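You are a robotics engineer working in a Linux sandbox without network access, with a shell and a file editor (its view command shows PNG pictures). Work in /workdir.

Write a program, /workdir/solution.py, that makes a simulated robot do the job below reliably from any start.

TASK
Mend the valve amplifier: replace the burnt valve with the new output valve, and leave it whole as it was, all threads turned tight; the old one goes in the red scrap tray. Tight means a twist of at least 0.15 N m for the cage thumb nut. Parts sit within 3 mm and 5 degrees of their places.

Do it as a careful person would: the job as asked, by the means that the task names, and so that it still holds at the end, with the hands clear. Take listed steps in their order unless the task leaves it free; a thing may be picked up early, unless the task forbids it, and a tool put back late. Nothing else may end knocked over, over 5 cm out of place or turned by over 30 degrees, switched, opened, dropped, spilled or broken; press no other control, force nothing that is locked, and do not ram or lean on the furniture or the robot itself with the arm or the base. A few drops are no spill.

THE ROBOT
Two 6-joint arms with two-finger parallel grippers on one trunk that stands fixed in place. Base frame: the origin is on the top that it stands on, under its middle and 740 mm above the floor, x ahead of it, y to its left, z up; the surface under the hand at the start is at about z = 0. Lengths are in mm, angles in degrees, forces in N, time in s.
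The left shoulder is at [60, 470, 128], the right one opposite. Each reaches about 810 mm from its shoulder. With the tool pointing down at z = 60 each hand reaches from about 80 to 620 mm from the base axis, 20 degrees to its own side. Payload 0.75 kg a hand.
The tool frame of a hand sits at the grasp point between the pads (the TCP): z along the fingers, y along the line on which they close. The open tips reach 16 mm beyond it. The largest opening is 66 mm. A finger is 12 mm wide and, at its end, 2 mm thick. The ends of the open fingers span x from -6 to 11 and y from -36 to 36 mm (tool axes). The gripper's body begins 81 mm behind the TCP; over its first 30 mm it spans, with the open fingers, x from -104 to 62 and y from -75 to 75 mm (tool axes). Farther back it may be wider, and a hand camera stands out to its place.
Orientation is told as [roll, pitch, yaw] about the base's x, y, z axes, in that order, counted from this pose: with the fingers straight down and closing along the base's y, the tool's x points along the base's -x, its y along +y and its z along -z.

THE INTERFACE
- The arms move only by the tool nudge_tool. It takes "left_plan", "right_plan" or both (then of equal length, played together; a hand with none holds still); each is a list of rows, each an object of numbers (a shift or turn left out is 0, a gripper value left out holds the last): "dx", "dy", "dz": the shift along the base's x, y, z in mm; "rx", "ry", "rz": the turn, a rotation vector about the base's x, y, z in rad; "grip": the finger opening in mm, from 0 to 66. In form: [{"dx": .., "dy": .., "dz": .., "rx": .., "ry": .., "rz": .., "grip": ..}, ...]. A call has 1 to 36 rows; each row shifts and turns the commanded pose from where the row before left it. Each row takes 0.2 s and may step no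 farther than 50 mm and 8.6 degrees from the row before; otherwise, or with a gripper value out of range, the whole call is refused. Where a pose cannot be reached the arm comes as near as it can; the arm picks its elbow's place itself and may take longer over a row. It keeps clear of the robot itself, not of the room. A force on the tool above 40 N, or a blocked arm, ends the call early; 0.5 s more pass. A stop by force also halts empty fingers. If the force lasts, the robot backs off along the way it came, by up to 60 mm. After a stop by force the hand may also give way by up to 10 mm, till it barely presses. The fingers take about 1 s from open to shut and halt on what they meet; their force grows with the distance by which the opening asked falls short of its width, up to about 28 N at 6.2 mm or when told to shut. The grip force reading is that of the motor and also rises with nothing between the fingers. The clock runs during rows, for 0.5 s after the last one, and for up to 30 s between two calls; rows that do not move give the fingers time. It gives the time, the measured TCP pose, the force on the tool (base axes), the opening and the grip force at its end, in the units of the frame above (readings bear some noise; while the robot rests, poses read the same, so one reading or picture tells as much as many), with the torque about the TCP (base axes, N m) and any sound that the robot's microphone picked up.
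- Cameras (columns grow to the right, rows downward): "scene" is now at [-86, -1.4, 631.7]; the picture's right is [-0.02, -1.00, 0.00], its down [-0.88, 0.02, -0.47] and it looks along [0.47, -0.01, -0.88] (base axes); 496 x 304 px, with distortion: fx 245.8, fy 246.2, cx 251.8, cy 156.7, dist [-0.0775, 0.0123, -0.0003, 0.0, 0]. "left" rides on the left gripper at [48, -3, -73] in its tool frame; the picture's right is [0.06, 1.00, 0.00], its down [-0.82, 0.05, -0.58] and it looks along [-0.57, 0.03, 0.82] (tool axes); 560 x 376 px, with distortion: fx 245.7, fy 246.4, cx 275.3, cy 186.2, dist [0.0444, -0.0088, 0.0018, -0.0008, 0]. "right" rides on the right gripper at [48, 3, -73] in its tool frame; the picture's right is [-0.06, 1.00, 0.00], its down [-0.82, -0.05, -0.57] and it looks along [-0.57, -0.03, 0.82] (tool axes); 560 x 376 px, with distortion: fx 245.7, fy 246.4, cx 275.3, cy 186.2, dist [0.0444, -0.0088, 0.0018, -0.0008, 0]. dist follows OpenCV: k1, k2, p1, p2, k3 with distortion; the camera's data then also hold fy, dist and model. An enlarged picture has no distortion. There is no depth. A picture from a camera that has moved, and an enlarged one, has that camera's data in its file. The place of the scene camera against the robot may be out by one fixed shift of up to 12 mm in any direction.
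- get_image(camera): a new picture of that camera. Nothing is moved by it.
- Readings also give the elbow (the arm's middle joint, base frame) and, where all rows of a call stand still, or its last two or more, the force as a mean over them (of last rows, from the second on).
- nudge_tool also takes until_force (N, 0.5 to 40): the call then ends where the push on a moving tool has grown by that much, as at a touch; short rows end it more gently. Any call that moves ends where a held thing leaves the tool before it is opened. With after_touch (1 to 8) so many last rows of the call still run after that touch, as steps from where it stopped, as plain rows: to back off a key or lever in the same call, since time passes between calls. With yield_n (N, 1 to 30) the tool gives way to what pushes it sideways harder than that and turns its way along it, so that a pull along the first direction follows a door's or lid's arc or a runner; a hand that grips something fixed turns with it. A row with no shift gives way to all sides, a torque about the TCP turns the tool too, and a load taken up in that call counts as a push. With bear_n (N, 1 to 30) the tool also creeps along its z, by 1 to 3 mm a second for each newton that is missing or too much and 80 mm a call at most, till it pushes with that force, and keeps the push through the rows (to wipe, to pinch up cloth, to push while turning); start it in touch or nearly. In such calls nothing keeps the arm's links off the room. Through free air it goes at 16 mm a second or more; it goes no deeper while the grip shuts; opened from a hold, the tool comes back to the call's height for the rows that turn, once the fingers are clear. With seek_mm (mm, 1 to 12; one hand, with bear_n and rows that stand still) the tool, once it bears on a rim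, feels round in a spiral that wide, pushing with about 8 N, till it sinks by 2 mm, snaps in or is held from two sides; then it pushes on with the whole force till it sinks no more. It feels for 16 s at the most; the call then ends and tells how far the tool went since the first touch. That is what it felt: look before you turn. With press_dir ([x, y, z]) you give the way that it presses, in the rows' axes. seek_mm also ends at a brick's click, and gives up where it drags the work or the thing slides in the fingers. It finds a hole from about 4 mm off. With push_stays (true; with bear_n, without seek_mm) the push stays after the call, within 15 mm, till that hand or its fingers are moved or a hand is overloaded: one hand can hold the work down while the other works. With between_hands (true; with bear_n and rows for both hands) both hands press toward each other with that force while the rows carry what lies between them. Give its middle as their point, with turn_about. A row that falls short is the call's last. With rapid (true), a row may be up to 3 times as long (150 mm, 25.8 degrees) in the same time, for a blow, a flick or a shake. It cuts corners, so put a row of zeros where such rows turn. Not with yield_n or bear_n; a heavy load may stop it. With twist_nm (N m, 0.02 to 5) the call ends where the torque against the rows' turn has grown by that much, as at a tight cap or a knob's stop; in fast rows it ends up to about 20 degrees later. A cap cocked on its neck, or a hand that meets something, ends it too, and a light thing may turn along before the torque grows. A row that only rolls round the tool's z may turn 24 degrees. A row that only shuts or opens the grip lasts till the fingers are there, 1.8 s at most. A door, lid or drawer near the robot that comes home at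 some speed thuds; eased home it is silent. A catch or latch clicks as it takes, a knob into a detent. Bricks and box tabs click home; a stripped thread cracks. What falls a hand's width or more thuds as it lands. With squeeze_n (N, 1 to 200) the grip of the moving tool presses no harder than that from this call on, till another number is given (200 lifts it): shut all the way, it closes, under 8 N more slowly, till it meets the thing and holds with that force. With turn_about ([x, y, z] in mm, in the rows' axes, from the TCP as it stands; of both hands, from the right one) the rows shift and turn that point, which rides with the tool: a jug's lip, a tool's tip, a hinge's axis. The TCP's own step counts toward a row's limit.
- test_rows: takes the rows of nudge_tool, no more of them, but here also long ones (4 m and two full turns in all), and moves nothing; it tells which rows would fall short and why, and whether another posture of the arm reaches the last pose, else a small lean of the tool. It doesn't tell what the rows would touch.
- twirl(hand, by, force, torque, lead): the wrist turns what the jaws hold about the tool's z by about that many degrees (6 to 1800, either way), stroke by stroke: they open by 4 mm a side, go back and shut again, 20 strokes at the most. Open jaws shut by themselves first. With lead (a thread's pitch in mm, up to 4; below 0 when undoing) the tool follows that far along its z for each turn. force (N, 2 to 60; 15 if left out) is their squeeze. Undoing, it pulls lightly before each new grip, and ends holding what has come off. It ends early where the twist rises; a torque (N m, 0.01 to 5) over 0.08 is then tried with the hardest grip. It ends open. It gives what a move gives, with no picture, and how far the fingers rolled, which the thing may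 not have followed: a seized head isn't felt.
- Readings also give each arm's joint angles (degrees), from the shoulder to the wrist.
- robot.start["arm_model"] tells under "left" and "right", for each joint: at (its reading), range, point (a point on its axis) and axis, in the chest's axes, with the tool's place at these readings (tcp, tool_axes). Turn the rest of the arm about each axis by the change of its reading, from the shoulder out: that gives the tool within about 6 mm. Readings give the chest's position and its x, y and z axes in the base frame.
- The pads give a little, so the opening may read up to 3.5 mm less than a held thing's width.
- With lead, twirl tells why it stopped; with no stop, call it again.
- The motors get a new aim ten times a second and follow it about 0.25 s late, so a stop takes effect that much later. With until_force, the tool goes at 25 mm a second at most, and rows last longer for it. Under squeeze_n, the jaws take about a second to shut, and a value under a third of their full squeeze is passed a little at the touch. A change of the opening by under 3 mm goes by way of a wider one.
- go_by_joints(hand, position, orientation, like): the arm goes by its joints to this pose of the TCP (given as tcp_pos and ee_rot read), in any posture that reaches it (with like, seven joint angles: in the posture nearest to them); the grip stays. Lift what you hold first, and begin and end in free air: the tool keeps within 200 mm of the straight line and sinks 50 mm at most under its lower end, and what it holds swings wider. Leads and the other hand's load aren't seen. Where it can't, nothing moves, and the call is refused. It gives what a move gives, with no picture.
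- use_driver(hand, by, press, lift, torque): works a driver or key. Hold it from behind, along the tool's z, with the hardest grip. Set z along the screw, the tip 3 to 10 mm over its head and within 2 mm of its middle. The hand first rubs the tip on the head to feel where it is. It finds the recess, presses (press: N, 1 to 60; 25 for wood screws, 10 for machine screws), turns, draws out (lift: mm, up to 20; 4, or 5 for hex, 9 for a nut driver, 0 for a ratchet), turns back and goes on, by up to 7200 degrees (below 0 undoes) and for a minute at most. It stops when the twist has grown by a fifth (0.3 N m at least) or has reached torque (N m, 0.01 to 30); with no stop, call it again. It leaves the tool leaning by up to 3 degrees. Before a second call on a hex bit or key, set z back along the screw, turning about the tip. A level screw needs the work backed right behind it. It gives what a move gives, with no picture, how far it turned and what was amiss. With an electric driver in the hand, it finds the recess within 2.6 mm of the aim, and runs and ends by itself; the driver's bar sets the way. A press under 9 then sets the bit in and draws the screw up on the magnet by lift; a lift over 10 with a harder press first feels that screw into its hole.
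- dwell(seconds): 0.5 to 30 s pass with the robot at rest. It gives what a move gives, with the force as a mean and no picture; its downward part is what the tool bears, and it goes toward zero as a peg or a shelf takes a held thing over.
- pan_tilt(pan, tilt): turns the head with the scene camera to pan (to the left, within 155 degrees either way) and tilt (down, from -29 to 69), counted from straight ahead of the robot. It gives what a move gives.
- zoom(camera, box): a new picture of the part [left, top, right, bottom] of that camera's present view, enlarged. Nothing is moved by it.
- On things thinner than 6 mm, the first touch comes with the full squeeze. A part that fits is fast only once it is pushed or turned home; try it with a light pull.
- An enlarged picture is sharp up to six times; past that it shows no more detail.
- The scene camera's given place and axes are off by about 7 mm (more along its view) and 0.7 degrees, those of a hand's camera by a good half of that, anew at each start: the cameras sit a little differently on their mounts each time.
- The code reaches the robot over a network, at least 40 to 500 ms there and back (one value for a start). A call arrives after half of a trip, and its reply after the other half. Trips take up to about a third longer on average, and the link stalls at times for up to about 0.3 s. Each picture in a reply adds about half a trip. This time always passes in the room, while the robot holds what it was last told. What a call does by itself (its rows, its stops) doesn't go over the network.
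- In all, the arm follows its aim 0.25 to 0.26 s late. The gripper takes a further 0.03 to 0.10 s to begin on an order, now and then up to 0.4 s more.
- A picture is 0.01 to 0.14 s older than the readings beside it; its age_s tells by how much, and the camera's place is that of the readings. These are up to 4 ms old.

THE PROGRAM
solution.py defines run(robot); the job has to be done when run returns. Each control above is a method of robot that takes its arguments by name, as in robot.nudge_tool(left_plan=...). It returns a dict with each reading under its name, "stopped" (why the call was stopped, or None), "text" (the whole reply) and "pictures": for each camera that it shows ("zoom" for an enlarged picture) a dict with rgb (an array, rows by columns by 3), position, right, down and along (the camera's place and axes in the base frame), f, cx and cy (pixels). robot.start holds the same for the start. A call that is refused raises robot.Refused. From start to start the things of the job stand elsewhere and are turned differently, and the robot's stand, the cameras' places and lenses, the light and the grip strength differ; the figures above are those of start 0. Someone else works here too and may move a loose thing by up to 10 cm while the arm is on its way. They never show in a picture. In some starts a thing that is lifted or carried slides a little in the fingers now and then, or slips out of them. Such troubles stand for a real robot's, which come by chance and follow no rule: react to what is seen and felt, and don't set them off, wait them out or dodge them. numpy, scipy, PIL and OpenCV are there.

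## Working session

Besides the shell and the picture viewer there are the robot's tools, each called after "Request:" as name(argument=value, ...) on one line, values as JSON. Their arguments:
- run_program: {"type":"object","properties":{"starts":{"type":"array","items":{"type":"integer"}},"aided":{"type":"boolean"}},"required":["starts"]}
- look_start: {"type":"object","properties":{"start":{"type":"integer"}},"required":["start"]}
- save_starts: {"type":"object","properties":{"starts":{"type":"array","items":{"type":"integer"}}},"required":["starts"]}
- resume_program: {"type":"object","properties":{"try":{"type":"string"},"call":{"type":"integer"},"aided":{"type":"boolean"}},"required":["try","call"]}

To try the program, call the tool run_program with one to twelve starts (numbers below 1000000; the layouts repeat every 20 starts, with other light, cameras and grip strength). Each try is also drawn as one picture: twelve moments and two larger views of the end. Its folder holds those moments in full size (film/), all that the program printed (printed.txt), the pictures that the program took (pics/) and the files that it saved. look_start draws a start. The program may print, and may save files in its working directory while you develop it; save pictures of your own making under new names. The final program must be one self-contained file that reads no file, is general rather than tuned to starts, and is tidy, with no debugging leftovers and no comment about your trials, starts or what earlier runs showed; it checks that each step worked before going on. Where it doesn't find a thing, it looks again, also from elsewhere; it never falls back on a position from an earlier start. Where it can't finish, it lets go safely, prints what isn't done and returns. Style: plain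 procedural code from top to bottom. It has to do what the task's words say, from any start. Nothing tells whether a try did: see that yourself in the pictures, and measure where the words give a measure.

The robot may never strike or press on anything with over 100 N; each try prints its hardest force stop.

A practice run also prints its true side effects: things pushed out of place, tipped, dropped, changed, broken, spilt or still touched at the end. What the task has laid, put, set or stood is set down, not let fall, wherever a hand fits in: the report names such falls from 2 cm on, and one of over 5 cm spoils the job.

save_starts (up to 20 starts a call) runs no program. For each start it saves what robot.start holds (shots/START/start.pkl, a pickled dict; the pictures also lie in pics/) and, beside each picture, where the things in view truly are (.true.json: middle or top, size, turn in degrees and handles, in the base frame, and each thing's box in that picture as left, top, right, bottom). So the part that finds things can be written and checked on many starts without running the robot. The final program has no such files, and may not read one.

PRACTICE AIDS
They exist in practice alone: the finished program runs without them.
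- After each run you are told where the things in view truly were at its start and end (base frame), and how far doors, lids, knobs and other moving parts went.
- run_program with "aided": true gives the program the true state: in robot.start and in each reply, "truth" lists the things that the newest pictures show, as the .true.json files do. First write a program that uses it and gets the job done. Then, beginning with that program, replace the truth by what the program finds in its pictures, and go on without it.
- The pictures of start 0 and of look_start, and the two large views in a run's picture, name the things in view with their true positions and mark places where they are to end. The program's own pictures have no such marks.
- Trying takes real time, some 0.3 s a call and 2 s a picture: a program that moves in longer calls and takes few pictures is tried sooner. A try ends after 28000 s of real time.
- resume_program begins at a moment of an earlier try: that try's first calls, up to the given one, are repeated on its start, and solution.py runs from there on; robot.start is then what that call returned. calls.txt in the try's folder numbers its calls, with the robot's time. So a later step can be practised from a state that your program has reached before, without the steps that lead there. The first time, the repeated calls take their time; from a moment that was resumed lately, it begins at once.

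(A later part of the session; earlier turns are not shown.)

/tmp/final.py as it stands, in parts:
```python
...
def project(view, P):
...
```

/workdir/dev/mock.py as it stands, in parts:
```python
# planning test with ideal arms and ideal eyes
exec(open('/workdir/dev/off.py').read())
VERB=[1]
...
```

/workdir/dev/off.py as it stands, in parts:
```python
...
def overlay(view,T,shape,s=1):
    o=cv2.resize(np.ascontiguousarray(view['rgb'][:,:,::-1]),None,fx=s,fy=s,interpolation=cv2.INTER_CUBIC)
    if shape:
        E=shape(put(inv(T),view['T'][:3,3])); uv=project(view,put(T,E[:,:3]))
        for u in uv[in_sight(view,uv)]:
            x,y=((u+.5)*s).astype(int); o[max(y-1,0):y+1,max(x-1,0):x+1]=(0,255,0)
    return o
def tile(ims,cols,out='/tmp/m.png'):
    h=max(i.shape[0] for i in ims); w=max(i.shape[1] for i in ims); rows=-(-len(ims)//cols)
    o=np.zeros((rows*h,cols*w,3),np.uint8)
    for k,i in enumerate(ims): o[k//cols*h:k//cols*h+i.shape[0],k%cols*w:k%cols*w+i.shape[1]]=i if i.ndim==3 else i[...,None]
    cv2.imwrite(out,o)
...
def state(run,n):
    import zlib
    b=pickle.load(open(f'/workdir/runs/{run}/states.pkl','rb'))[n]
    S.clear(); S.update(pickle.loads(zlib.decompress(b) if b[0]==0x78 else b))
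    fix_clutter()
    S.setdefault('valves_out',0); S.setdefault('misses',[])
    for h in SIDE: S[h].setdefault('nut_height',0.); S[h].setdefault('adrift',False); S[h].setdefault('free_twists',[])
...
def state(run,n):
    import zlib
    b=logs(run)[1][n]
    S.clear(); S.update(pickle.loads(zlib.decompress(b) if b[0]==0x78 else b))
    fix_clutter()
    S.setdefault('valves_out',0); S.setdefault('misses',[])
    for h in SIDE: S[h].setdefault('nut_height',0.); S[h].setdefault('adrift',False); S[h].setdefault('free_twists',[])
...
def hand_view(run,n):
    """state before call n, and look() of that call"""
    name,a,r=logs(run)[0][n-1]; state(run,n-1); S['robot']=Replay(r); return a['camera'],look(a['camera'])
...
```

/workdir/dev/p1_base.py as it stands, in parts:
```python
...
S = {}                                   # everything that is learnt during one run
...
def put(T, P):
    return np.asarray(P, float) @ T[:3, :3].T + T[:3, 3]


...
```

Request:
run_program(starts=[601,604,606,608,611,612,614,616,617,618,619,602])

```text
start 601: the program ran to its end; ended at 834 s after 340 calls; force stops 0; side effects: none; picture: runs/048_start601/film.png
truly, at the start (base frame, mm): valve cage middle [252.0, 50.0, 104.0], turned -90.0 degrees; output valve middle [252.0, 104.0, 100.0], turned -90.0 degrees; output valve middle [114.0, 111.0, 43.0], turned -36.0 degrees; rectifier valve middle [252.0, -4.0, 100.0], turned -90.0 degrees; cage thumb nut middle [252.0, 172.0, 68.0], turned -90.0 degrees; cage thumb nut middle [252.0, -72.0, 68.0], turned -90.0 degrees; burnt valve middle [252.0, 50.0, 100.0], turned -90.0 degrees; red scrap tray top [345.0, -225.0, 4.0], turned -90.0 degrees; amplifier chassis middle [293.0, 50.0, 62.0], turned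 -90.0 degrees; scrap tray middle [345.0, -225.0, 17.0], turned -90.0 degrees; leaflet middle [577.0, -54.0, 133.0], turned -97.0 degrees; valve holder middle [235.0, -270.0, 10.0], turned 0.0 degrees
truly, at the end (base frame, mm): valve cage middle [252.0, 49.0, 104.0], turned -90.0 degrees; output valve middle [252.0, 104.0, 100.0], turned -90.0 degrees; output valve middle [252.0, 50.0, 100.0], turned -90.0 degrees; rectifier valve middle [252.0, -4.0, 100.0], turned -90.0 degrees; cage thumb nut middle [252.0, 172.0, 67.0], turned -67.0 degrees; cage thumb nut middle [252.0, -72.0, 67.0], turned -11.0 degrees; burnt valve middle [344.0, -220.0, 19.0], turned 169.0 degrees; red scrap tray top [345.0, -225.0, 4.0], turned -90.0 degrees; valve holder middle [235.0, -270.0, 10.0], turned 0.0 degrees; scrap tray middle [345.0, -225.0, 17.0], turned -90.0 degrees; amplifier chassis middle [293.0, 50.0, 62.0], turned -90.0 degrees; leaflet middle [577.0, -54.0, 133.0], turned -97.0 degrees
The amplifier is mended.

start 604: the program ran to its end; ended at 773 s after 317 calls; force stops 0; side effects: none; picture: runs/048_start604/film.png
truly, at the start (base frame, mm): valve cage middle [202.0, 100.0, 104.0], turned -90.0 degrees; output valve middle [202.0, 154.0, 100.0], turned -90.0 degrees; output valve middle [60.0, 93.0, 43.0], turned -83.0 degrees; rectifier valve middle [202.0, 46.0, 100.0], turned -90.0 degrees; cage thumb nut middle [202.0, 222.0, 68.0], turned -90.0 degrees; cage thumb nut middle [202.0, -22.0, 68.0], turned -90.0 degrees; burnt valve middle [202.0, 100.0, 100.0], turned -90.0 degrees; red scrap tray top [295.0, -175.0, 4.0], turned -90.0 degrees; amplifier chassis middle [243.0, 100.0, 62.0], turned -90.0 degrees; leaflet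 middle [520.0, 64.0, 133.0], turned -82.0 degrees; valve holder middle [185.0, -220.0, 10.0], turned 0.0 degrees; scrap tray middle [295.0, -175.0, 17.0], turned -90.0 degrees
truly, at the end (base frame, mm): valve cage middle [202.0, 100.0, 104.0], turned -90.0 degrees; output valve middle [202.0, 154.0, 100.0], turned -90.0 degrees; output valve middle [202.0, 100.0, 100.0], turned -90.0 degrees; rectifier valve middle [202.0, 46.0, 100.0], turned -90.0 degrees; cage thumb nut middle [202.0, 222.0, 67.0], turned 42.0 degrees; cage thumb nut middle [202.0, -22.0, 67.0], turned -47.0 degrees; burnt valve middle [294.0, -179.0, 19.0], turned -11.0 degrees; red scrap tray top [295.0, -175.0, 4.0], turned -90.0 degrees; valve holder middle [185.0, -220.0, 10.0], turned 0.0 degrees; scrap tray middle [295.0, -175.0, 17.0], turned -90.0 degrees; amplifier chassis middle [243.0, 100.0, 62.0], turned -90.0 degrees; leaflet middle [520.0, 64.0, 133.0], turned -82.0 degrees
The amplifier is mended.

start 606: the program ran to its end; ended at 924 s after 394 calls; force stops 0; side effects: none; picture: runs/048_start606/film.png
truly, at the start (base frame, mm): valve cage middle [252.0, 50.0, 104.0], turned -90.0 degrees; output valve middle [252.0, 104.0, 100.0], turned -90.0 degrees; output valve middle [102.0, -216.0, 43.0], turned -77.0 degrees; rectifier valve middle [252.0, -4.0, 100.0], turned -90.0 degrees; cage thumb nut middle [252.0, 172.0, 68.0], turned -90.0 degrees; cage thumb nut middle [252.0, -72.0, 68.0], turned -90.0 degrees; burnt valve middle [252.0, 50.0, 100.0], turned -90.0 degrees; red scrap tray top [345.0, -225.0, 4.0], turned -90.0 degrees; amplifier chassis middle [293.0, 50.0, 62.0], turned -90.0 degrees; scrap tray middle [345.0,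 -225.0, 17.0], turned -90.0 degrees; leaflet middle [508.0, -26.0, 133.0], turned -90.0 degrees; valve holder middle [235.0, -270.0, 10.0], turned 0.0 degrees
truly, at the end (base frame, mm): valve cage middle [252.0, 50.0, 104.0], turned -90.0 degrees; output valve middle [252.0, 104.0, 100.0], turned -90.0 degrees; output valve middle [252.0, 50.0, 100.0], turned -90.0 degrees; rectifier valve middle [252.0, -4.0, 100.0], turned -90.0 degrees; cage thumb nut middle [252.0, 172.0, 67.0], turned -83.0 degrees; cage thumb nut middle [252.0, -72.0, 67.0], turned 166.0 degrees; burnt valve middle [343.0, -223.0, 19.0], turned 168.0 degrees; red scrap tray top [345.0, -225.0, 4.0], turned -90.0 degrees; valve holder middle [235.0, -270.0, 10.0], turned 0.0 degrees; scrap tray middle [345.0, -225.0, 17.0], turned -90.0 degrees; amplifier chassis middle [293.0, 50.0, 62.0], turned -90.0 degrees; leaflet middle [508.0, -26.0, 133.0], turned -90.0 degrees
putting the cage back: the cage is not where it was
The amplifier is mended.

start 608: the program ran to its end; ended at 888 s after 450 calls; force stops 0; side effects: none; picture: runs/048_start608/film.png
truly, at the start (base frame, mm): valve cage middle [202.0, 50.0, 104.0], turned -90.0 degrees; output valve middle [202.0, 104.0, 100.0], turned -90.0 degrees; output valve middle [5.0, -183.0, 43.0], turned 43.0 degrees; rectifier valve middle [202.0, -4.0, 100.0], turned -90.0 degrees; cage thumb nut middle [202.0, 172.0, 68.0], turned -90.0 degrees; cage thumb nut middle [202.0, -72.0, 68.0], turned -90.0 degrees; burnt valve middle [202.0, 50.0, 100.0], turned -90.0 degrees; red scrap tray top [295.0, -225.0, 4.0], turned -90.0 degrees; amplifier chassis middle [243.0, 50.0, 62.0], turned -90.0 degrees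; scrap tray middle [295.0, -225.0, 17.0], turned -90.0 degrees; leaflet middle [514.0, -5.0, 133.0], turned -84.0 degrees; valve holder middle [185.0, -270.0, 10.0], turned 0.0 degrees
truly, at the end (base frame, mm): valve cage middle [202.0, 50.0, 104.0], turned -90.0 degrees; output valve middle [202.0, 104.0, 100.0], turned -90.0 degrees; output valve middle [202.0, 50.0, 100.0], turned -89.0 degrees; rectifier valve middle [202.0, -4.0, 100.0], turned -90.0 degrees; cage thumb nut middle [202.0, 172.0, 67.0], turned -46.0 degrees; cage thumb nut middle [202.0, -72.0, 67.0], turned -14.0 degrees; burnt valve middle [294.0, -230.0, 19.0], turned 11.0 degrees; red scrap tray top [295.0, -225.0, 4.0], turned -90.0 degrees; valve holder middle [185.0, -270.0, 10.0], turned 0.0 degrees; scrap tray middle [295.0, -225.0, 17.0], turned -90.0 degrees; amplifier chassis middle [243.0, 50.0, 62.0], turned -90.0 degrees; leaflet middle [514.0, -5.0, 133.0], turned -84.0 degrees
putting the thumb nuts on: the left nut does not take the thread
putting the thumb nuts on: the amplifier is not where it was
The amplifier is mended.

start 611: the program ran to its end; ended at 834 s after 349 calls; force stops 0; side effects: none; picture: runs/048_start611/film.png
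truly, at the start (base frame, mm): valve cage middle [252.0, 50.0, 104.0], turned -90.0 degrees; output valve middle [252.0, 104.0, 100.0], turned -90.0 degrees; output valve middle [110.0, -11.0, 43.0], turned -134.0 degrees; rectifier valve middle [252.0, -4.0, 100.0], turned -90.0 degrees; cage thumb nut middle [252.0, 172.0, 68.0], turned -90.0 degrees; cage thumb nut middle [252.0, -72.0, 68.0], turned -90.0 degrees; burnt valve middle [252.0, 50.0, 100.0], turned -90.0 degrees; red scrap tray top [345.0, -225.0, 4.0], turned -90.0 degrees; amplifier chassis middle [293.0, 50.0, 62.0], turned -90.0 degrees; scrap tray middle [345.0, -225.0, 17.0], turned -90.0 degrees; valve holder middle [235.0, -270.0, 10.0], turned 0.0 degrees; leaflet middle [583.0, 143.0, 133.0], turned -91.0 degrees
truly, at the end (base frame, mm): valve cage middle [252.0, 50.0, 104.0], turned -90.0 degrees; output valve middle [252.0, 104.0, 100.0], turned -90.0 degrees; output valve middle [252.0, 50.0, 100.0], turned -89.0 degrees; rectifier valve middle [252.0, -4.0, 100.0], turned -90.0 degrees; cage thumb nut middle [252.0, 172.0, 67.0], turned -82.0 degrees; cage thumb nut middle [252.0, -72.0, 67.0], turned -22.0 degrees; burnt valve middle [346.0, -222.0, 19.0], turned 170.0 degrees; red scrap tray top [345.0, -225.0, 4.0], turned -90.0 degrees; valve holder middle [235.0, -270.0, 10.0], turned 0.0 degrees; scrap tray middle [345.0, -225.0, 17.0], turned -90.0 degrees; amplifier chassis middle [293.0, 50.0, 62.0], turned -90.0 degrees; leaflet middle [583.0, 143.0, 133.0], turned -91.0 degrees
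The amplifier is mended.

start 612: the program ran to its end; ended at 830 s after 368 calls; force stops 0; side effects: none; picture: runs/048_start612/film.png
truly, at the start (base frame, mm): valve cage middle [252.0, 50.0, 104.0], turned -90.0 degrees; output valve middle [252.0, 104.0, 100.0], turned -90.0 degrees; output valve middle [105.0, -190.0, 43.0], turned 177.0 degrees; rectifier valve middle [252.0, -4.0, 100.0], turned -90.0 degrees; cage thumb nut middle [252.0, 172.0, 68.0], turned -90.0 degrees; cage thumb nut middle [252.0, -72.0, 68.0], turned -90.0 degrees; burnt valve middle [252.0, 50.0, 100.0], turned -90.0 degrees; red scrap tray top [345.0, -225.0, 4.0], turned -90.0 degrees; amplifier chassis middle [293.0, 50.0, 62.0], turned -90.0 degrees; scrap tray middle [345.0, -225.0, 17.0], turned -90.0 degrees; valve holder middle [235.0, -270.0, 10.0], turned 0.0 degrees; leaflet middle [569.0, 174.0, 133.0], turned -76.0 degrees
truly, at the end (base frame, mm): valve cage middle [252.0, 50.0, 104.0], turned -90.0 degrees; output valve middle [252.0, 104.0, 100.0], turned -90.0 degrees; output valve middle [252.0, 50.0, 100.0], turned -90.0 degrees; rectifier valve middle [252.0, -4.0, 100.0], turned -90.0 degrees; cage thumb nut middle [252.0, 172.0, 67.0], turned -15.0 degrees; cage thumb nut middle [252.0, -72.0, 67.0], turned 111.0 degrees; burnt valve middle [346.0, -220.0, 19.0], turned 170.0 degrees; red scrap tray top [345.0, -225.0, 4.0], turned -90.0 degrees; valve holder middle [235.0, -270.0, 10.0], turned 0.0 degrees; scrap tray middle [345.0, -225.0, 17.0], turned -90.0 degrees; amplifier chassis middle [293.0, 50.0, 62.0], turned -90.0 degrees; leaflet middle [569.0, 174.0, 133.0], turned -76.0 degrees
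The amplifier is mended.

start 614: the program ran to its end; ended at 836 s after 360 calls; force stops 0; side effects: none; picture: runs/048_start614/film.png
truly, at the start (base frame, mm): valve cage middle [252.0, 50.0, 104.0], turned -90.0 degrees; output valve middle [252.0, 104.0, 100.0], turned -90.0 degrees; output valve middle [43.0, -88.0, 43.0], turned 140.0 degrees; rectifier valve middle [252.0, -4.0, 100.0], turned -90.0 degrees; cage thumb nut middle [252.0, 172.0, 68.0], turned -90.0 degrees; cage thumb nut middle [252.0, -72.0, 68.0], turned -90.0 degrees; burnt valve middle [252.0, 50.0, 100.0], turned -90.0 degrees; red scrap tray top [345.0, -225.0, 4.0], turned -90.0 degrees; amplifier chassis middle [293.0, 50.0, 62.0], turned -90.0 degrees; scrap tray middle [345.0, -225.0, 17.0], turned -90.0 degrees; leaflet middle [526.0, 29.0, 133.0], turned -95.0 degrees; valve holder middle [235.0, -270.0, 10.0], turned 0.0 degrees
truly, at the end (base frame, mm): valve cage middle [252.0, 50.0, 104.0], turned -90.0 degrees; output valve middle [252.0, 104.0, 100.0], turned -90.0 degrees; output valve middle [252.0, 50.0, 100.0], turned -87.0 degrees; rectifier valve middle [252.0, -4.0, 100.0], turned -90.0 degrees; cage thumb nut middle [252.0, 172.0, 67.0], turned -82.0 degrees; cage thumb nut middle [252.0, -72.0, 67.0], turned 176.0 degrees; burnt valve middle [345.0, -223.0, 19.0], turned 169.0 degrees; red scrap tray top [345.0, -225.0, 4.0], turned -90.0 degrees; valve holder middle [235.0, -270.0, 10.0], turned 0.0 degrees; scrap tray middle [345.0, -225.0, 17.0], turned -90.0 degrees; amplifier chassis middle [293.0, 50.0, 62.0], turned -90.0 degrees; leaflet middle [526.0, 29.0, 133.0], turned -95.0 degrees
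The amplifier is mended.

start 616: the program ran to its end; ended at 842 s after 372 calls; force stops 0; side effects: none; picture: runs/048_start616/film.png
truly, at the start (base frame, mm): valve cage middle [202.0, 100.0, 104.0], turned -90.0 degrees; output valve middle [202.0, 154.0, 100.0], turned -90.0 degrees; output valve middle [85.0, 73.0, 43.0], turned 170.0 degrees; rectifier valve middle [202.0, 46.0, 100.0], turned -90.0 degrees; cage thumb nut middle [202.0, 222.0, 68.0], turned -90.0 degrees; cage thumb nut middle [202.0, -22.0, 68.0], turned -90.0 degrees; burnt valve middle [202.0, 100.0, 100.0], turned -90.0 degrees; red scrap tray top [295.0, -175.0, 4.0], turned -90.0 degrees; amplifier chassis middle [243.0, 100.0, 62.0], turned -90.0 degrees; leaflet middle [464.0, 39.0, 133.0], turned -92.0 degrees; valve holder middle [185.0, -220.0, 10.0], turned 0.0 degrees; scrap tray middle [295.0, -175.0, 17.0], turned -90.0 degrees
truly, at the end (base frame, mm): valve cage middle [203.0, 100.0, 104.0], turned -90.0 degrees; output valve middle [202.0, 154.0, 100.0], turned -90.0 degrees; output valve middle [202.0, 100.0, 100.0], turned -90.0 degrees; rectifier valve middle [202.0, 46.0, 100.0], turned -90.0 degrees; cage thumb nut middle [202.0, 222.0, 67.0], turned 41.0 degrees; cage thumb nut middle [202.0, -22.0, 67.0], turned -3.0 degrees; burnt valve middle [296.0, -167.0, 19.0], turned 169.0 degrees; red scrap tray top [295.0, -175.0, 4.0], turned -90.0 degrees; valve holder middle [185.0, -220.0, 10.0], turned 0.0 degrees; scrap tray middle [295.0, -175.0, 17.0], turned -90.0 degrees; amplifier chassis middle [243.0, 100.0, 62.0], turned -90.0 degrees; leaflet middle [464.0, 39.0, 133.0], turned -92.0 degrees
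The amplifier is mended.

start 617: the program ran to its end; ended at 820 s after 372 calls; force stops 0; side effects: none; picture: runs/048_start617/film.png
truly, at the start (base frame, mm): valve cage middle [252.0, 50.0, 104.0], turned -90.0 degrees; output valve middle [252.0, 104.0, 100.0], turned -90.0 degrees; output valve middle [139.0, -160.0, 43.0], turned 107.0 degrees; rectifier valve middle [252.0, -4.0, 100.0], turned -90.0 degrees; cage thumb nut middle [252.0, 172.0, 68.0], turned -90.0 degrees; cage thumb nut middle [252.0, -72.0, 68.0], turned -90.0 degrees; burnt valve middle [252.0, 50.0, 100.0], turned -90.0 degrees; red scrap tray top [345.0, -225.0, 4.0], turned -90.0 degrees; amplifier chassis middle [293.0, 50.0, 62.0], turned -90.0 degrees; scrap tray middle [345.0, -225.0, 17.0], turned -90.0 degrees; valve holder middle [235.0, -270.0, 10.0], turned 0.0 degrees; leaflet middle [541.0, -74.0, 133.0], turned -86.0 degrees
truly, at the end (base frame, mm): valve cage middle [251.0, 50.0, 104.0], turned -90.0 degrees; output valve middle [252.0, 104.0, 100.0], turned -90.0 degrees; output valve middle [252.0, 50.0, 100.0], turned -90.0 degrees; rectifier valve middle [252.0, -4.0, 100.0], turned -90.0 degrees; cage thumb nut middle [252.0, 172.0, 67.0], turned 106.0 degrees; cage thumb nut middle [252.0, -72.0, 67.0], turned -59.0 degrees; burnt valve middle [343.0, -219.0, 19.0], turned 11.0 degrees; red scrap tray top [345.0, -225.0, 4.0], turned -90.0 degrees; valve holder middle [235.0, -270.0, 10.0], turned 0.0 degrees; scrap tray middle [345.0, -225.0, 17.0], turned -90.0 degrees; amplifier chassis middle [293.0, 50.0, 62.0], turned -90.0 degrees; leaflet middle [541.0, -74.0, 133.0], turned -86.0 degrees
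putting the thumb nuts on: the left nut is not where it was
The amplifier is mended.

start 618: the program ran to its end; ended at 917 s after 389 calls; force stops 0; side effects: none; picture: runs/048_start618/film.png
truly, at the start (base frame, mm): valve cage middle [252.0, 100.0, 104.0], turned -90.0 degrees; output valve middle [252.0, 154.0, 100.0], turned -90.0 degrees; output valve middle [106.0, -61.0, 15.0], turned -172.0 degrees; rectifier valve middle [252.0, 46.0, 100.0], turned -90.0 degrees; cage thumb nut middle [252.0, 222.0, 68.0], turned -90.0 degrees; cage thumb nut middle [252.0, -22.0, 68.0], turned -90.0 degrees; burnt valve middle [252.0, 100.0, 100.0], turned -90.0 degrees; red scrap tray top [345.0, -175.0, 4.0], turned -90.0 degrees; amplifier chassis middle [293.0, 100.0, 62.0], turned -90.0 degrees; scrap tray middle [345.0, -175.0, 17.0], turned -90.0 degrees; leaflet middle [540.0, 152.0, 133.0], turned -81.0 degrees; valve holder middle [143.0, -224.0, 10.0], turned 10.0 degrees
truly, at the end (base frame, mm): valve cage middle [252.0, 100.0, 104.0], turned -90.0 degrees; output valve middle [252.0, 154.0, 100.0], turned -90.0 degrees; output valve middle [252.0, 100.0, 100.0], turned -90.0 degrees; rectifier valve middle [252.0, 46.0, 100.0], turned -90.0 degrees; cage thumb nut middle [252.0, 222.0, 67.0], turned -51.0 degrees; cage thumb nut middle [252.0, -22.0, 67.0], turned 172.0 degrees; burnt valve middle [339.0, -170.0, 19.0], turned 173.0 degrees; red scrap tray top [345.0, -175.0, 4.0], turned -90.0 degrees; valve holder middle [143.0, -224.0, 10.0], turned 10.0 degrees; scrap tray middle [345.0, -175.0, 17.0], turned -90.0 degrees; amplifier chassis middle [293.0, 100.0, 62.0], turned -90.0 degrees; leaflet middle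 [540.0, 152.0, 133.0], turned -81.0 degrees
The amplifier is mended.

start 619: the program ran to its end; ended at 780 s after 358 calls; force stops 0; side effects: none; picture: runs/048_start619/film.png
truly, at the start (base frame, mm): valve cage middle [152.0, 50.0, 104.0], turned -90.0 degrees; output valve middle [152.0, 104.0, 100.0], turned -90.0 degrees; output valve middle [28.0, -116.0, 43.0], turned 137.0 degrees; rectifier valve middle [152.0, -4.0, 100.0], turned -90.0 degrees; cage thumb nut middle [152.0, 172.0, 68.0], turned -90.0 degrees; cage thumb nut middle [152.0, -72.0, 68.0], turned -90.0 degrees; burnt valve middle [152.0, 50.0, 100.0], turned -90.0 degrees; red scrap tray top [245.0, -225.0, 4.0], turned -90.0 degrees; amplifier chassis middle [193.0, 50.0, 62.0], turned -90.0 degrees; scrap tray middle [245.0, -225.0, 17.0], turned -90.0 degrees; leaflet middle [486.0, 145.0, 133.0], turned -99.0 degrees; valve holder middle [135.0, -270.0, 10.0], turned 0.0 degrees
truly, at the end (base frame, mm): valve cage middle [152.0, 50.0, 104.0], turned -90.0 degrees; output valve middle [152.0, 104.0, 100.0], turned -90.0 degrees; output valve middle [152.0, 50.0, 100.0], turned -90.0 degrees; rectifier valve middle [152.0, -4.0, 100.0], turned -90.0 degrees; cage thumb nut middle [152.0, 172.0, 67.0], turned 76.0 degrees; cage thumb nut middle [152.0, -72.0, 67.0], turned -24.0 degrees; burnt valve middle [244.0, -230.0, 19.0], turned -169.0 degrees; red scrap tray top [245.0, -225.0, 4.0], turned -90.0 degrees; scrap tray middle [245.0, -225.0, 17.0], turned -90.0 degrees; valve holder middle [135.0, -270.0, 10.0], turned 0.0 degrees; leaflet middle [486.0, 145.0, 133.0], turned -99.0 degrees; amplifier chassis middle [193.0, 50.0, 62.0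], turned -90.0 degrees
The amplifier is mended.

start 602: the program ran to its end; ended at 843 s after 390 calls; force stops 0; side effects: none; picture: runs/048_start602/film.png
truly, at the start (base frame, mm): valve cage middle [202.0, 100.0, 104.0], turned -90.0 degrees; output valve middle [202.0, 154.0, 100.0], turned -90.0 degrees; output valve middle [42.0, 138.0, 43.0], turned 111.0 degrees; rectifier valve middle [202.0, 46.0, 100.0], turned -90.0 degrees; cage thumb nut middle [202.0, 222.0, 68.0], turned -90.0 degrees; cage thumb nut middle [202.0, -22.0, 68.0], turned -90.0 degrees; burnt valve middle [202.0, 100.0, 100.0], turned -90.0 degrees; red scrap tray top [295.0, -175.0, 4.0], turned -90.0 degrees; amplifier chassis middle [243.0, 100.0, 62.0], turned -90.0 degrees; valve holder middle [185.0, -220.0, 10.0], turned 0.0 degrees; leaflet middle [524.0, 91.0, 133.0], turned -86.0 degrees; scrap tray middle [295.0, -175.0, 17.0], turned -90.0 degrees
truly, at the end (base frame, mm): valve cage middle [202.0, 100.0, 104.0], turned -90.0 degrees; output valve middle [202.0, 154.0, 100.0], turned -90.0 degrees; output valve middle [202.0, 100.0, 100.0], turned -90.0 degrees; rectifier valve middle [202.0, 46.0, 100.0], turned -90.0 degrees; cage thumb nut middle [202.0, 222.0, 67.0], turned -131.0 degrees; cage thumb nut middle [202.0, -22.0, 67.0], turned -9.0 degrees; burnt valve middle [294.0, -171.0, 19.0], turned 169.0 degrees; red scrap tray top [295.0, -175.0, 4.0], turned -90.0 degrees; valve holder middle [185.0, -220.0, 10.0], turned 0.0 degrees; scrap tray middle [295.0, -175.0, 17.0], turned -90.0 degrees; amplifier chassis middle [243.0, 100.0, 62.0], turned -90.0 degrees; leaflet middle [524.0, 91.0, 133.0], turned -86.0 degrees
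putting the cage back: the cage slipped out of the fingers
The amplifier is mended.
```

```bash
cd /workdir; ls runs | tail -14; for d in runs/048_*; do echo $d; grep -h "twists" $d/dbg.txt | python3 -c "
import sys,re
for l in sys.stdin:
    d=eval(l[l.index('{'):l.index('}')+1])
    print('  ',{h:(round(sorted(v[0])[len(v[0])//2],2),v[1][-7:]) for h,v in d.items()})
"; grep -h TROUBLE $d/dbg.txt; done; cat runs/048_start608/printed.txt; ls runs/048_start608 | grep -v '^f0' | head -20
```

```text
046_start501
047_start518
048_start601
048_start602
048_start604
048_start606
048_start608
048_start611
048_start612
048_start614
048_start616
048_start617
048_start618
048_start619
runs/048_start601
   {'left': (0.15, [0.1, 0.14, 0.39, 0.45, 0.44, 0.48]), 'right': (0.14, [0.15, 0.3, 0.37, 0.41, 0.44])}
runs/048_start602
   {'left': (0.14, [0.11, 0.19, 0.45, 0.35, 0.38, 0.35]), 'right': (0.13, [0.15, 0.49, 0.46, 0.43, 0.43])}
[220] TROUBLE putting the cage back the cage slipped out of the fingers 
runs/048_start604
   {'left': (0.11, [0.15, 0.13, 0.33, 0.46, 0.36, 0.41]), 'right': (0.17, [0.12, 0.28, 0.46, 0.49, 0.5])}
runs/048_start606
   {'left': (0.14, [0.08, 0.11, 0.5, 0.35, 0.45, 0.44]), 'right': (0.12, [0.13, 0.42, 0.32, 0.35, 0.35])}
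[224] TROUBLE putting the cage back the cage is not where it was 
runs/048_start608
   {'left': (0.12, [0.15, 0.11, 0.29, 0.35, 0.41, 0.42]), 'right': (0.15, [0.15, 0.34, 0.33, 0.31, 0.33])}
[320] TROUBLE putting the thumb nuts on the left nut does not take the thread 
[384] TROUBLE putting the thumb nuts on the amplifier is not where it was 
runs/048_start611
   {'left': (0.12, [0.17, 0.07, 0.44, 0.29, 0.24, 0.29]), 'right': (0.11, [0.28, 0.34, 0.4, 0.4])}
runs/048_start612
   {'left': (0.12, [0.13, 0.07, 0.23, 0.35, 0.34, 0.42]), 'right': (0.12, [0.11, 0.35, 0.45, 0.5, 0.54])}
runs/048_start614
   {'left': (0.14, [0.16, 0.11, 0.44, 0.37, 0.29, 0.32]), 'right': (0.09, [0.12, 0.33, 0.44, 0.47, 0.43])}
runs/048_start616
   {'left': (0.15, [0.13, 0.15, 0.3, 0.45, 0.5, 0.46]), 'right': (0.11, [0.18, 0.39, 0.35, 0.46, 0.49])}
runs/048_start617
   {'left': (0.12, [0.13, 0.08, 0.45, 0.45, 0.56, 0.48]), 'right': (0.13, [0.19, 0.39, 0.39, 0.34, 0.36])}
[248] TROUBLE putting the thumb nuts on the left nut is not where it was 
runs/048_start618
   {'left': (0.14, [0.12, 0.16, 0.43, 0.53, 0.51, 0.56]), 'right': (0.13, [0.14, 0.41, 0.51, 0.47, 0.53])}
runs/048_start619
   {'left': (0.1, [0.15, 0.1, 0.48, 0.35, 0.41, 0.4]), 'right': (0.13, [0.14, 0.32, 0.47, 0.53, 0.5])}
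putting the thumb nuts on: the left nut does not take the thread
putting the thumb nuts on: the amplifier is not where it was
The amplifier is mended.
calls.txt
dbg.txt
film
film.png
log.pkl
map0011.jpg
map0089.jpg
map0120.jpg
map0154.jpg
map0161.jpg
map0211.jpg
map0247.jpg
map0332.jpg
map0337.jpg
map0365.jpg
map0447.jpg
pics
poses.pkl
printed.txt
solution.py
```

```bash
cd /workdir; awk '/STEP putting the thumb nuts on/{f=1} /STEP tightening/{f=0} f' runs/048_start608/dbg.txt | cut -c1-220 | grep -v "travel\|settled" | head -110
```

```text
[241] STEP putting the thumb nuts on 475.90
[244] tray at [  92.57 -275.4     0.  ] score 0.82 n 160 x [-0.8  -0.8  -0.01] [ 0.05 -0.08  0.1 ]
[245] left nut at [ -8.17 211.04   0.  ] score 0.60 n 85 x [-0.17 -0.03  0.03] [-0.01 -0.01 -0.  ]
[246] right nut at [ -90.07 -186.98    0.  ] score 0.66 n 70 x [-0.2  -0.09 -0.  ] [0.01 0.01 0.  ]
[247] burnt valve at [  90.93 -280.79    4.  ] score 0.76 n 174 x [-1.13  1.05 -0.34] [ 0.1  -0.03  0.78]
[247] survey {'tray': '[  92.59 -275.39   -0.01] tilt [ 0.05 -0.08] yaw 0.1', 'left nut': '[ -8.24 211.12   0.03] tilt [-0.01 -0.01] yaw -0.0', 'right nut': '[ -90.17 -186.96   -0.  ] tilt [0.01 0.01] yaw -0.0', 'burnt v
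[247] take left nut left [ -8.24 209.62  23.53] tilt [-0.01 -0.01] yaw -90.0
[249] bearing left score 0.75 n 103 x [ 0.45 -0.36  0.75] [-0.05  0.02 -0.01]
[249] sight left nut score 0.57 n 68 x [ 0.08  0.11 -0.  ] [ 0.03  0.06 -0.  ]
[251] bearing left score 0.70 n 82 x [ 0.11 -0.28  0.3 ] [0.03 0.03 0.03]
[251] sight left nut score 0.62 n 68 x [-0.08 -0.06 -0.  ] [ 0.14  0.03 -0.  ]
[253] shut left t 491.80 [ -8.72 209.86  23.61] tilt [0.22 0.19] yaw -89.9 F [0.0, 1.6, 4.1] T [-0.09, 0.02, 0.01] gap 22.60 gf 30.00 q6 -31.50
[254] pull left t 493.20 [ -8.15 208.61  30.56] tilt [-0.12  0.05] yaw -89.8 F [0.2, 0.1, -4.7] T [0.09, 0.0, 0.02] gap 22.60 gf 30.40 q6 -31.50
[256] hold left nut score 0.57 n 43 x [ 0.09 -0.02  0.01] [-0.06  0.04 -0.  ]
[258] bearing left score 0.78 n 136 x [-0.35 -0.21 -0.11] [-0.01 -0.   -0.07]
[258] hold left nut score 0.58 n 40 x [-0.05 -0.09 -0.01] [ 0.01  0.01 -0.  ]
[261] bearing left score 0.75 n 120 x [-0.02  0.1  -0.01] [0.01 0.01 0.02]
[261] hold left nut score 0.57 n 40 x [ 0.23 -0.05 -0.  ] [ 0.03  0.02 -0.  ]
[261] []
[263] touched left 3 [-0.79  3.67 -8.6   0.99  0.28 -0.01] [-0.3, -2.7, 11.5]
[264] first turn left t 507.60 [ -1.55 117.12  89.85] tilt [-1.15  0.57] yaw -111.2 F [-0.6, -0.1, 9.3] T [-0.05, 0.06, 0.12] gap 22.20 gf 30.20 q6 -46.60
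[264] []
[265] pulled left t 508.90 [ -0.32 115.79  96.42] tilt [-1.32  0.23] yaw -111.5 F [0.0, 2.0, -5.4] T [-0.14, 0.02, -0.01] gap 22.60 gf 30.30 q6 -46.60
[267] bearing left score 0.74 n 119 x [0.06 0.01 0.09] [-0.04  0.01 -0.02]
[267] hold left nut score 0.50 n 41 x [-0.23  0.02  0.01] [ 0.01  0.   -0.  ]
[268] []
[270] touched left 3 [-1.08  1.27 -7.16  0.37  0.15 -0.1 ] [0.3, -0.3, 9.3]
[271] first turn left t 518.90 [ -0.13 120.61  88.52] tilt [-0.69  0.59] yaw -111.1 F [-0.3, 0.4, 10.9] T [-0.16, -0.05, 0.1] gap 22.60 gf 29.70 q6 -46.80
[271] []
[272] pulled left t 520.30 [  1.   119.7   96.69] tilt [-1.15  0.04] yaw -111.4 F [-0.5, 0.7, -4.6] T [-0.09, 0.0, 0.0] gap 22.60 gf 29.80 q6 -46.80
[274] bearing left score 0.74 n 122 x [ 0.09 -0.01  0.01] [-0.04 -0.   -0.01]
[274] hold left nut score 0.68 n 40 x [0.08 0.04 0.01] [ 0.04  0.   -0.  ]
[276] bearing left score 0.71 n 126 x [-0.06  0.02  0.03] [-0.01  0.01 -0.01]
[276] hold left nut score 0.64 n 41 x [-0.09  0.01  0.01] [ 0.05 -0.   -0.  ]
[276] []
[278] touched left 3 [-0.26  0.49 -6.88  0.31  0.15 -0.12] [0.1, 1.7, 13.7]
[279] first turn left t 530.80 [ -0.37 119.11  88.35] tilt [-0.56  0.49] yaw -110.5 F [0.7, -1.7, 11.5] T [-0.08, -0.01, 0.11] gap 22.30 gf 30.00 q6 -45.80
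[279] []
[280] pulled left t 532.20 [  1.3  117.01  95.73] tilt [-1.01 -0.06] yaw -110.7 F [-0.2, 1.0, -5.6] T [-0.1, 0.04, -0.05] gap 22.30 gf 29.60 q6 -45.90
[282] bearing left score 0.51 n 120 x [ 0.17  0.19 -0.05] [ 0.01 -0.01  0.02]
[282] hold left nut score 0.59 n 40 x [0.96 0.01 0.02] [-0.01 -0.    0.  ]
[288] []
[290] touched left 3 [ 0.95  1.84 -7.51  0.55 -0.07 -0.01] [-0.7, 0.4, 11.7]
[291] first turn left t 548.50 [ -0.56 119.66  88.71] tilt [-0.81  0.76] yaw -110.9 F [0.7, -0.9, 10.7] T [-0.11, -0.04, 0.11] gap 22.30 gf 30.00 q6 -46.70
[291] []
[292] pulled left t 549.90 [  1.42 117.15  96.3 ] tilt [-1.24  0.31] yaw -111.2 F [1.1, 0.1, -5.1] T [-0.08, 0.0, -0.09] gap 22.30 gf 30.00 q6 -46.80
[294] bearing left score 0.71 n 127 x [-0.16 -0.07 -0.01] [-0.02  0.01 -0.03]
[294] hold left nut score 0.62 n 40 x [ 0.02 -0.04  0.01] [ 0.03 -0.   -0.  ]
[296] []
[298] touched left 3 [-1.69  0.34 -6.72  0.39  0.37 -0.45] [2.6, -1.6, 11.7]
[299] first turn left t 560.80 [ -0.61 119.25  88.62] tilt [-0.77  0.16] yaw -110.4 F [0.0, 1.0, 11.2] T [0.0, 0.02, 0.08] gap 22.60 gf 30.40 q6 -45.60
[299] []
[300] pulled left t 562.20 [  0.66 118.33  94.9 ] tilt [-1.19 -0.31] yaw -110.6 F [-0.4, 0.8, -4.5] T [-0.13, 0.02, -0.04] gap 22.60 gf 29.90 q6 -45.60
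[302] bearing left score 0.75 n 121 x [-0.08  0.02  0.08] [-0.01  0.01 -0.01]
[302] hold left nut score 0.56 n 40 x [0.17 0.01 0.01] [ 0.01  0.02 -0.  ]
[308] bearing left score 0.75 n 127 x [-0.09 -0.03 -0.02] [-0.03  0.01 -0.01]
[308] hold left nut score 0.58 n 40 x [0.01 0.03 0.01] [-0.02  0.01  0.  ]
[308] []
[310] touched left 3 [-0.62  1.95 -8.83  0.59  0.17 -0.04] [-0.6, 0.9, 12.5]
[311] first turn left t 576.50 [ -0.23 115.37  90.73] tilt [-0.98  0.67] yaw -110.3 F [-0.4, 0.0, 10.9] T [-0.56, 0.24, 0.42] gap 22.60 gf 29.80 q6 -45.90
[311] []
[312] pulled left t 577.90 [  1.19 114.25  98.91] tilt [-1.27  0.28] yaw -110.4 F [0.9, 1.3, -4.4] T [0.05, -0.01, 0.04] gap 22.60 gf 30.20 q6 -45.80
[315] bearing left score 0.70 n 36 x [ 0.35 -0.09  0.31] [-0.02 -0.    0.03]
[315] hold left nut score 0.46 n 41 x [0.29 0.03 0.  ] [ 0.01  0.01 -0.  ]
[317] touched left -5 [-0.42  0.69 -0.02  0.36  0.4  -0.2 ] [-5.3, 5.9, 23.9]
[320] TROUBLE putting the thumb nuts on the left nut does not take the thread 
[327] amp score 0.82 n 623 x [-0.45 -0.72  0.  ] [-0.11  0.08 -0.12]
[327] amp moved by [ 0.56 -0.18 -0.  ] 0.12
[329] tray at [  91.41 -275.41    0.  ] score 0.85 n 160 x [-0.    1.84  0.34] [-0.16 -0.2  -0.15]
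[330] right nut at [ -91.12 -186.58    0.  ] score 0.62 n 70 x [ 0.23 -0.28  0.03] [ 0.02  0.   -0.  ]
[331] burnt valve at [  89.85 -280.85    4.  ] score 0.78 n 174 x [-0.27  0.52 -0.25] [ 0.01 -0.02  0.59]
[332] left nut at [ -7.47 211.2    0.  ] score 0.61 n 85 x [-0.33 -0.34  0.  ] [-0.01  0.01 -0.  ]
[332] survey {'tray': '[  92.27 -275.85    0.34] tilt [-0.16 -0.2 ] yaw -0.1', 'right nut': '[ -90.79 -186.75    0.03] tilt [0.02 0.  ] yaw -0.0', 'burnt valve': '[  90.35 -238.46   21.4 ] tilt [-87.98  -0.92] yaw -89.4'
[334] tray at [  92.21 -275.81    0.  ] score 0.74 n 160 x [-0.66 -0.72  0.08] [-0.04 -0.2  -0.07]
[335] right nut at [ -90.79 -186.75    0.  ] score 0.61 n 70 x [-0.1  -0.24  0.02] [ 0.01  0.   -0.  ]
[336] burnt valve at [  90.79 -281.43    4.  ] score 0.79 n 174 x [-1.21  1.09 -0.26] [ 0.03 -0.02  0.57]
[337] left nut at [ -7.7  212.79   0.  ] score 0.62 n 85 x [-0.1  -0.15 -0.  ] [-0.01  0.01 -0.  ]
[337] survey {'tray': '[  92.41 -275.73    0.08] tilt [-0.04 -0.2 ] yaw -0.1', 'right nut': '[ -90.78 -186.88    0.02] tilt [0.01 0.  ] yaw -0.0', 'burnt valve': '[  90.36 -238.47   21.4 ] tilt [-87.97  -0.89] yaw -89.4'
[337] take left nut left [ -7.68 211.25  23.5 ] tilt [-0.01  0.01] yaw -90.0
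[339] bearing left score 0.79 n 103 x [ 0.13 -0.73  0.1 ] [-0.01  0.01 -0.04]
[339] sight left nut score 0.59 n 68 x [ 0.59  0.13 -0.01] [ 0.1  0.  -0. ]
[341] bearing left score 0.76 n 83 x [-0.14 -0.04  0.15] [ 0.02 -0.01 -0.  ]
[341] sight left nut score 0.61 n 68 x [-0.42  0.27 -0.  ] [0.14 0.05 0.  ]
[344] shut left t 619.40 [ -7.37 211.59  21.75] tilt [0.37 0.09] yaw -89.8 F [0.9, 0.6, 4.4] T [-0.02, 0.0, -0.02] gap 22.50 gf 30.00 q6 -31.60
[345] pull left t 620.80 [ -7.12 210.85  26.76] tilt [0.33 0.04] yaw -89.9 F [-0.8, 0.7, -5.5] T [-0.07, -0.02, 0.09] gap 22.50 gf 30.40 q6 -31.60
[347] hold left nut score 0.62 n 41 x [-0.07 -0.    0.01] [-0.02  0.05 -0.  ]
[349] bearing left score 0.75 n 135 x [-0.31  0.4  -0.21] [-0.04 -0.02 -0.12]
[349] hold left nut score 0.59 n 41 x [ 0.01 -0.17 -0.01] [-0.    0.03 -0.  ]
[352] bearing left score 0.71 n 119 x [-0.04  0.25  0.1 ] [0.03 0.02 0.03]
[352] hold left nut score 0.59 n 41 x [ 0.11 -0.05  0.01] [ 0.    0.03 -0.  ]
[352] []
[354] touched left 3 [ 0.29 -0.21 -6.22  0.11 -0.03 -0.18] [-1.9, 1.4, 10.6]
[355] first turn left t 634.80 [ -0.04 121.    85.86] tilt [-0.43  0.65] yaw -110.3 F [1.6, -0.3, 11.5] T [0.08, 0.09, 0.14] gap 22.50 gf 29.60 q6 -45.80
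[355] []
[356] pulled left t 636.20 [ -0.36 121.01  85.84] tilt [-0.33  0.63] yaw -110.2 F [-1.3, 2.3, -26.7] T [-0.2, -0.1, -0.14] gap 22.50 gf 30.00 q6 -45.70
[358] strokes 6.0 left t 647.40 [ -0.01 122.02  86.37] tilt [0.22 0.18] yaw -111.2 F [-0.4, 1.6, -1.0] T [-0.03, -0.05, 0.16] gap 22.30 gf 29.70 q6 -46.00
[363] tray at [  92.35 -275.72    0.  ] score 0.73 n 160 x [-0.65 -0.63 -0.17] [ 0.13 -0.21  0.03]
[364] right nut at [ -90.78 -186.88    0.  ] score 0.63 n 70 x [-0.1  -0.05  0.02] [ 0.02  0.   -0.  ]
[365] burnt valve at [  90.79 -281.44    4.  ] score 0.79 n 174 x [-1.22  1.1  -0.26] [ 0.02 -0.02  0.58]
[365] survey {'tray': '[  92.57 -275.52   -0.17] tilt [ 0.13 -0.21] yaw 0.0', 'right nut': '[ -90.77 -186.82    0.02] tilt [0.02 0.  ] yaw -0.0', 'burnt valve': '[  90.35 -238.47   21.4 ] tilt [-87.97  -0.91] yaw -89.4'}
[365] take right nut right [ -90.76 -185.33   23.52] tilt [0.02 0.  ] yaw 90.0
[367] bearing right score 0.69 n 57 x [ 0.62 -0.3   0.3 ] [ 0.04  0.01 -0.1 ]
[367] sight right nut score 0.61 n 68 x [-0.81  1.87 -0.01] [ 0.01 -0.01 -0.  ]
[369] bearing right score 0.46 n 22 x [ 0.01 -0.05  0.13] [ 0.01 -0.   -0.01]
[369] sight right nut score 0.64 n 68 x [-0.48 -0.18  0.  ] [0.03 0.03 0.  ]
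[373] shut right t 667.20 [ -92.88 -184.02   23.34] tilt [0.13 0.04] yaw 90.2 F [0.1, -0.3, 4.9] T [-0.07, -0.03, 0.06] gap 22.40 gf 30.20 q6 -13.10
[374] pull right t 668.60 [ -92.74 -182.85   29.04] tilt [0.32 0.1 ] yaw 90.1 F [0.3, 0.1, -4.7] T [0.09, 0.03, 0.05] gap 22.40 gf 30.00 q6 -13.10
[376] hold right nut score 0.65 n 40 x [-0.33  0.18 -0.01] [ 0.05 -0.   -0.  ]
[378] bearing right score 0.49 n 101 x [-2.    0.66  0.25] [ 0.11  0.12 -0.04]
[378] hold right nut score 0.51 n 41 x [-0.07 -0.09 -0.01] [-0.03  0.    0.  ]
```

```bash
cd /workdir; rm -f /tmp/m.png; ls runs/048_start608/f0{256,258,261,267,274,282,347,349,352,378,38}*; awk '/STEP putting the thumb nuts on/{f=1} /STEP tightening/{f=0} f' runs/048_start608/dbg.txt | cut -c1-200 | sed -n '/^\[376\]/,/^\[402\]/p'; python3 - <<'E'
exec(open('/workdir/dev/off.py').read())
ims=[]
for n in (256,261,274,308,347,352):
    h,v=hand_view('048_start608',n)
    state('048_start608',n)
    o=overlay(v,S[h]['hold'],nut_shape,4)
    raw=overlay(v,S[h]['hold'],None,4)
    c=(project(v,put(S[h]['hold'],(0,0,10)))*4).astype(int)
    ims.append(np.vstack([x[c[1]-220:c[1]+220,c[0]-220:c[0]+220] for x in (o,raw)]))
tile(ims[1:],5)
E
```

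```text
runs/048_start608/f0256_hold_left_nut0.jpg
runs/048_start608/f0258_bearing_left0.jpg
runs/048_start608/f0258_hold_left_nut0.jpg
runs/048_start608/f0261_bearing_left0.jpg
runs/048_start608/f0261_hold_left_nut0.jpg
runs/048_start608/f0267_bearing_left0.jpg
runs/048_start608/f0267_hold_left_nut0.jpg
runs/048_start608/f0274_bearing_left0.jpg
runs/048_start608/f0274_hold_left_nut0.jpg
runs/048_start608/f0282_bearing_left0.jpg
runs/048_start608/f0282_hold_left_nut0.jpg
runs/048_start608/f0347_hold_left_nut0.jpg
runs/048_start608/f0349_bearing_left0.jpg
runs/048_start608/f0349_hold_left_nut0.jpg
runs/048_start608/f0352_bearing_left0.jpg
runs/048_start608/f0352_hold_left_nut0.jpg
runs/048_start608/f0378_bearing_right0.jpg
runs/048_start608/f0378_hold_right_nut0.jpg
runs/048_start608/f0384_bearing_right0.jpg
runs/048_start608/f0387_bearing_right0.jpg
runs/048_start608/f0387_hold_right_nut0.jpg
[376] hold right nut score 0.65 n 40 x [-0.33  0.18 -0.01] [ 0.05 -0.   -0.  ]
[376] travel right 4 [[-49.0, -146.0, 105.0], [-0.0, -121.0, 105.0]] ends [17.22 12.33] 14
[378] bearing right score 0.49 n 101 x [-2.    0.66  0.25] [ 0.11  0.12 -0.04]
[378] hold right nut score 0.51 n 41 x [-0.07 -0.09 -0.01] [-0.03  0.    0.  ]
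[383] settled right 5 0.24 [ 0.09  0.17  0.35 -0.   -0.17  0.02]
[384] bearing right score 0.39 n 79 x [-0.14 -0.35  0.04] [-0.03 -0.01  0.  ]
[384] TROUBLE putting the thumb nuts on the amplifier is not where it was 
[385] travel right 0 [[-0.0, -121.0, 105.0]] ends [ 8.54 12.44] 14
[387] bearing right score 0.46 n 88 x [-0.17  0.13  0.16] [ 0.03 -0.02 -0.01]
[387] hold right nut score 0.50 n 41 x [-0.01 -0.03 -0.01] [-0.03 -0.01  0.  ]
[393] settled right 5 0.76 [ 0.34  0.6   0.28  0.15 -0.05  0.12]
[393] []
[395] touched right 3 [-0.69  0.08 -5.23 -0.08  0.14  0.12] [1.0, 1.9, 9.2]
[396] first turn right t 695.90 [   1.15 -121.15   86.41] tilt [ 0.1  -0.57] yaw 68.6 F [-0.5, 1.7, 9.8] T [-0.04, 0.21, 0.15] gap 22.40 gf 29.60 q6 -2.30
[396] []
[397] pulled right t 697.20 [   1.05 -121.16   86.7 ] tilt [ 0.13 -0.47] yaw 68.5 F [-0.6, -2.6, -21.4] T [0.19, -0.06, -0.05] gap 22.40 gf 30.20 q6 -2.20
[399] strokes 6.0 right t 708.80 [   1.29 -121.03   87.92] tilt [-0.06 -0.11] yaw 68.1 F [0.6, 0.2, 1.5] T [-0.06, 0.27, 0.1] gap 22.40 gf 30.10 q6 -2.10
```

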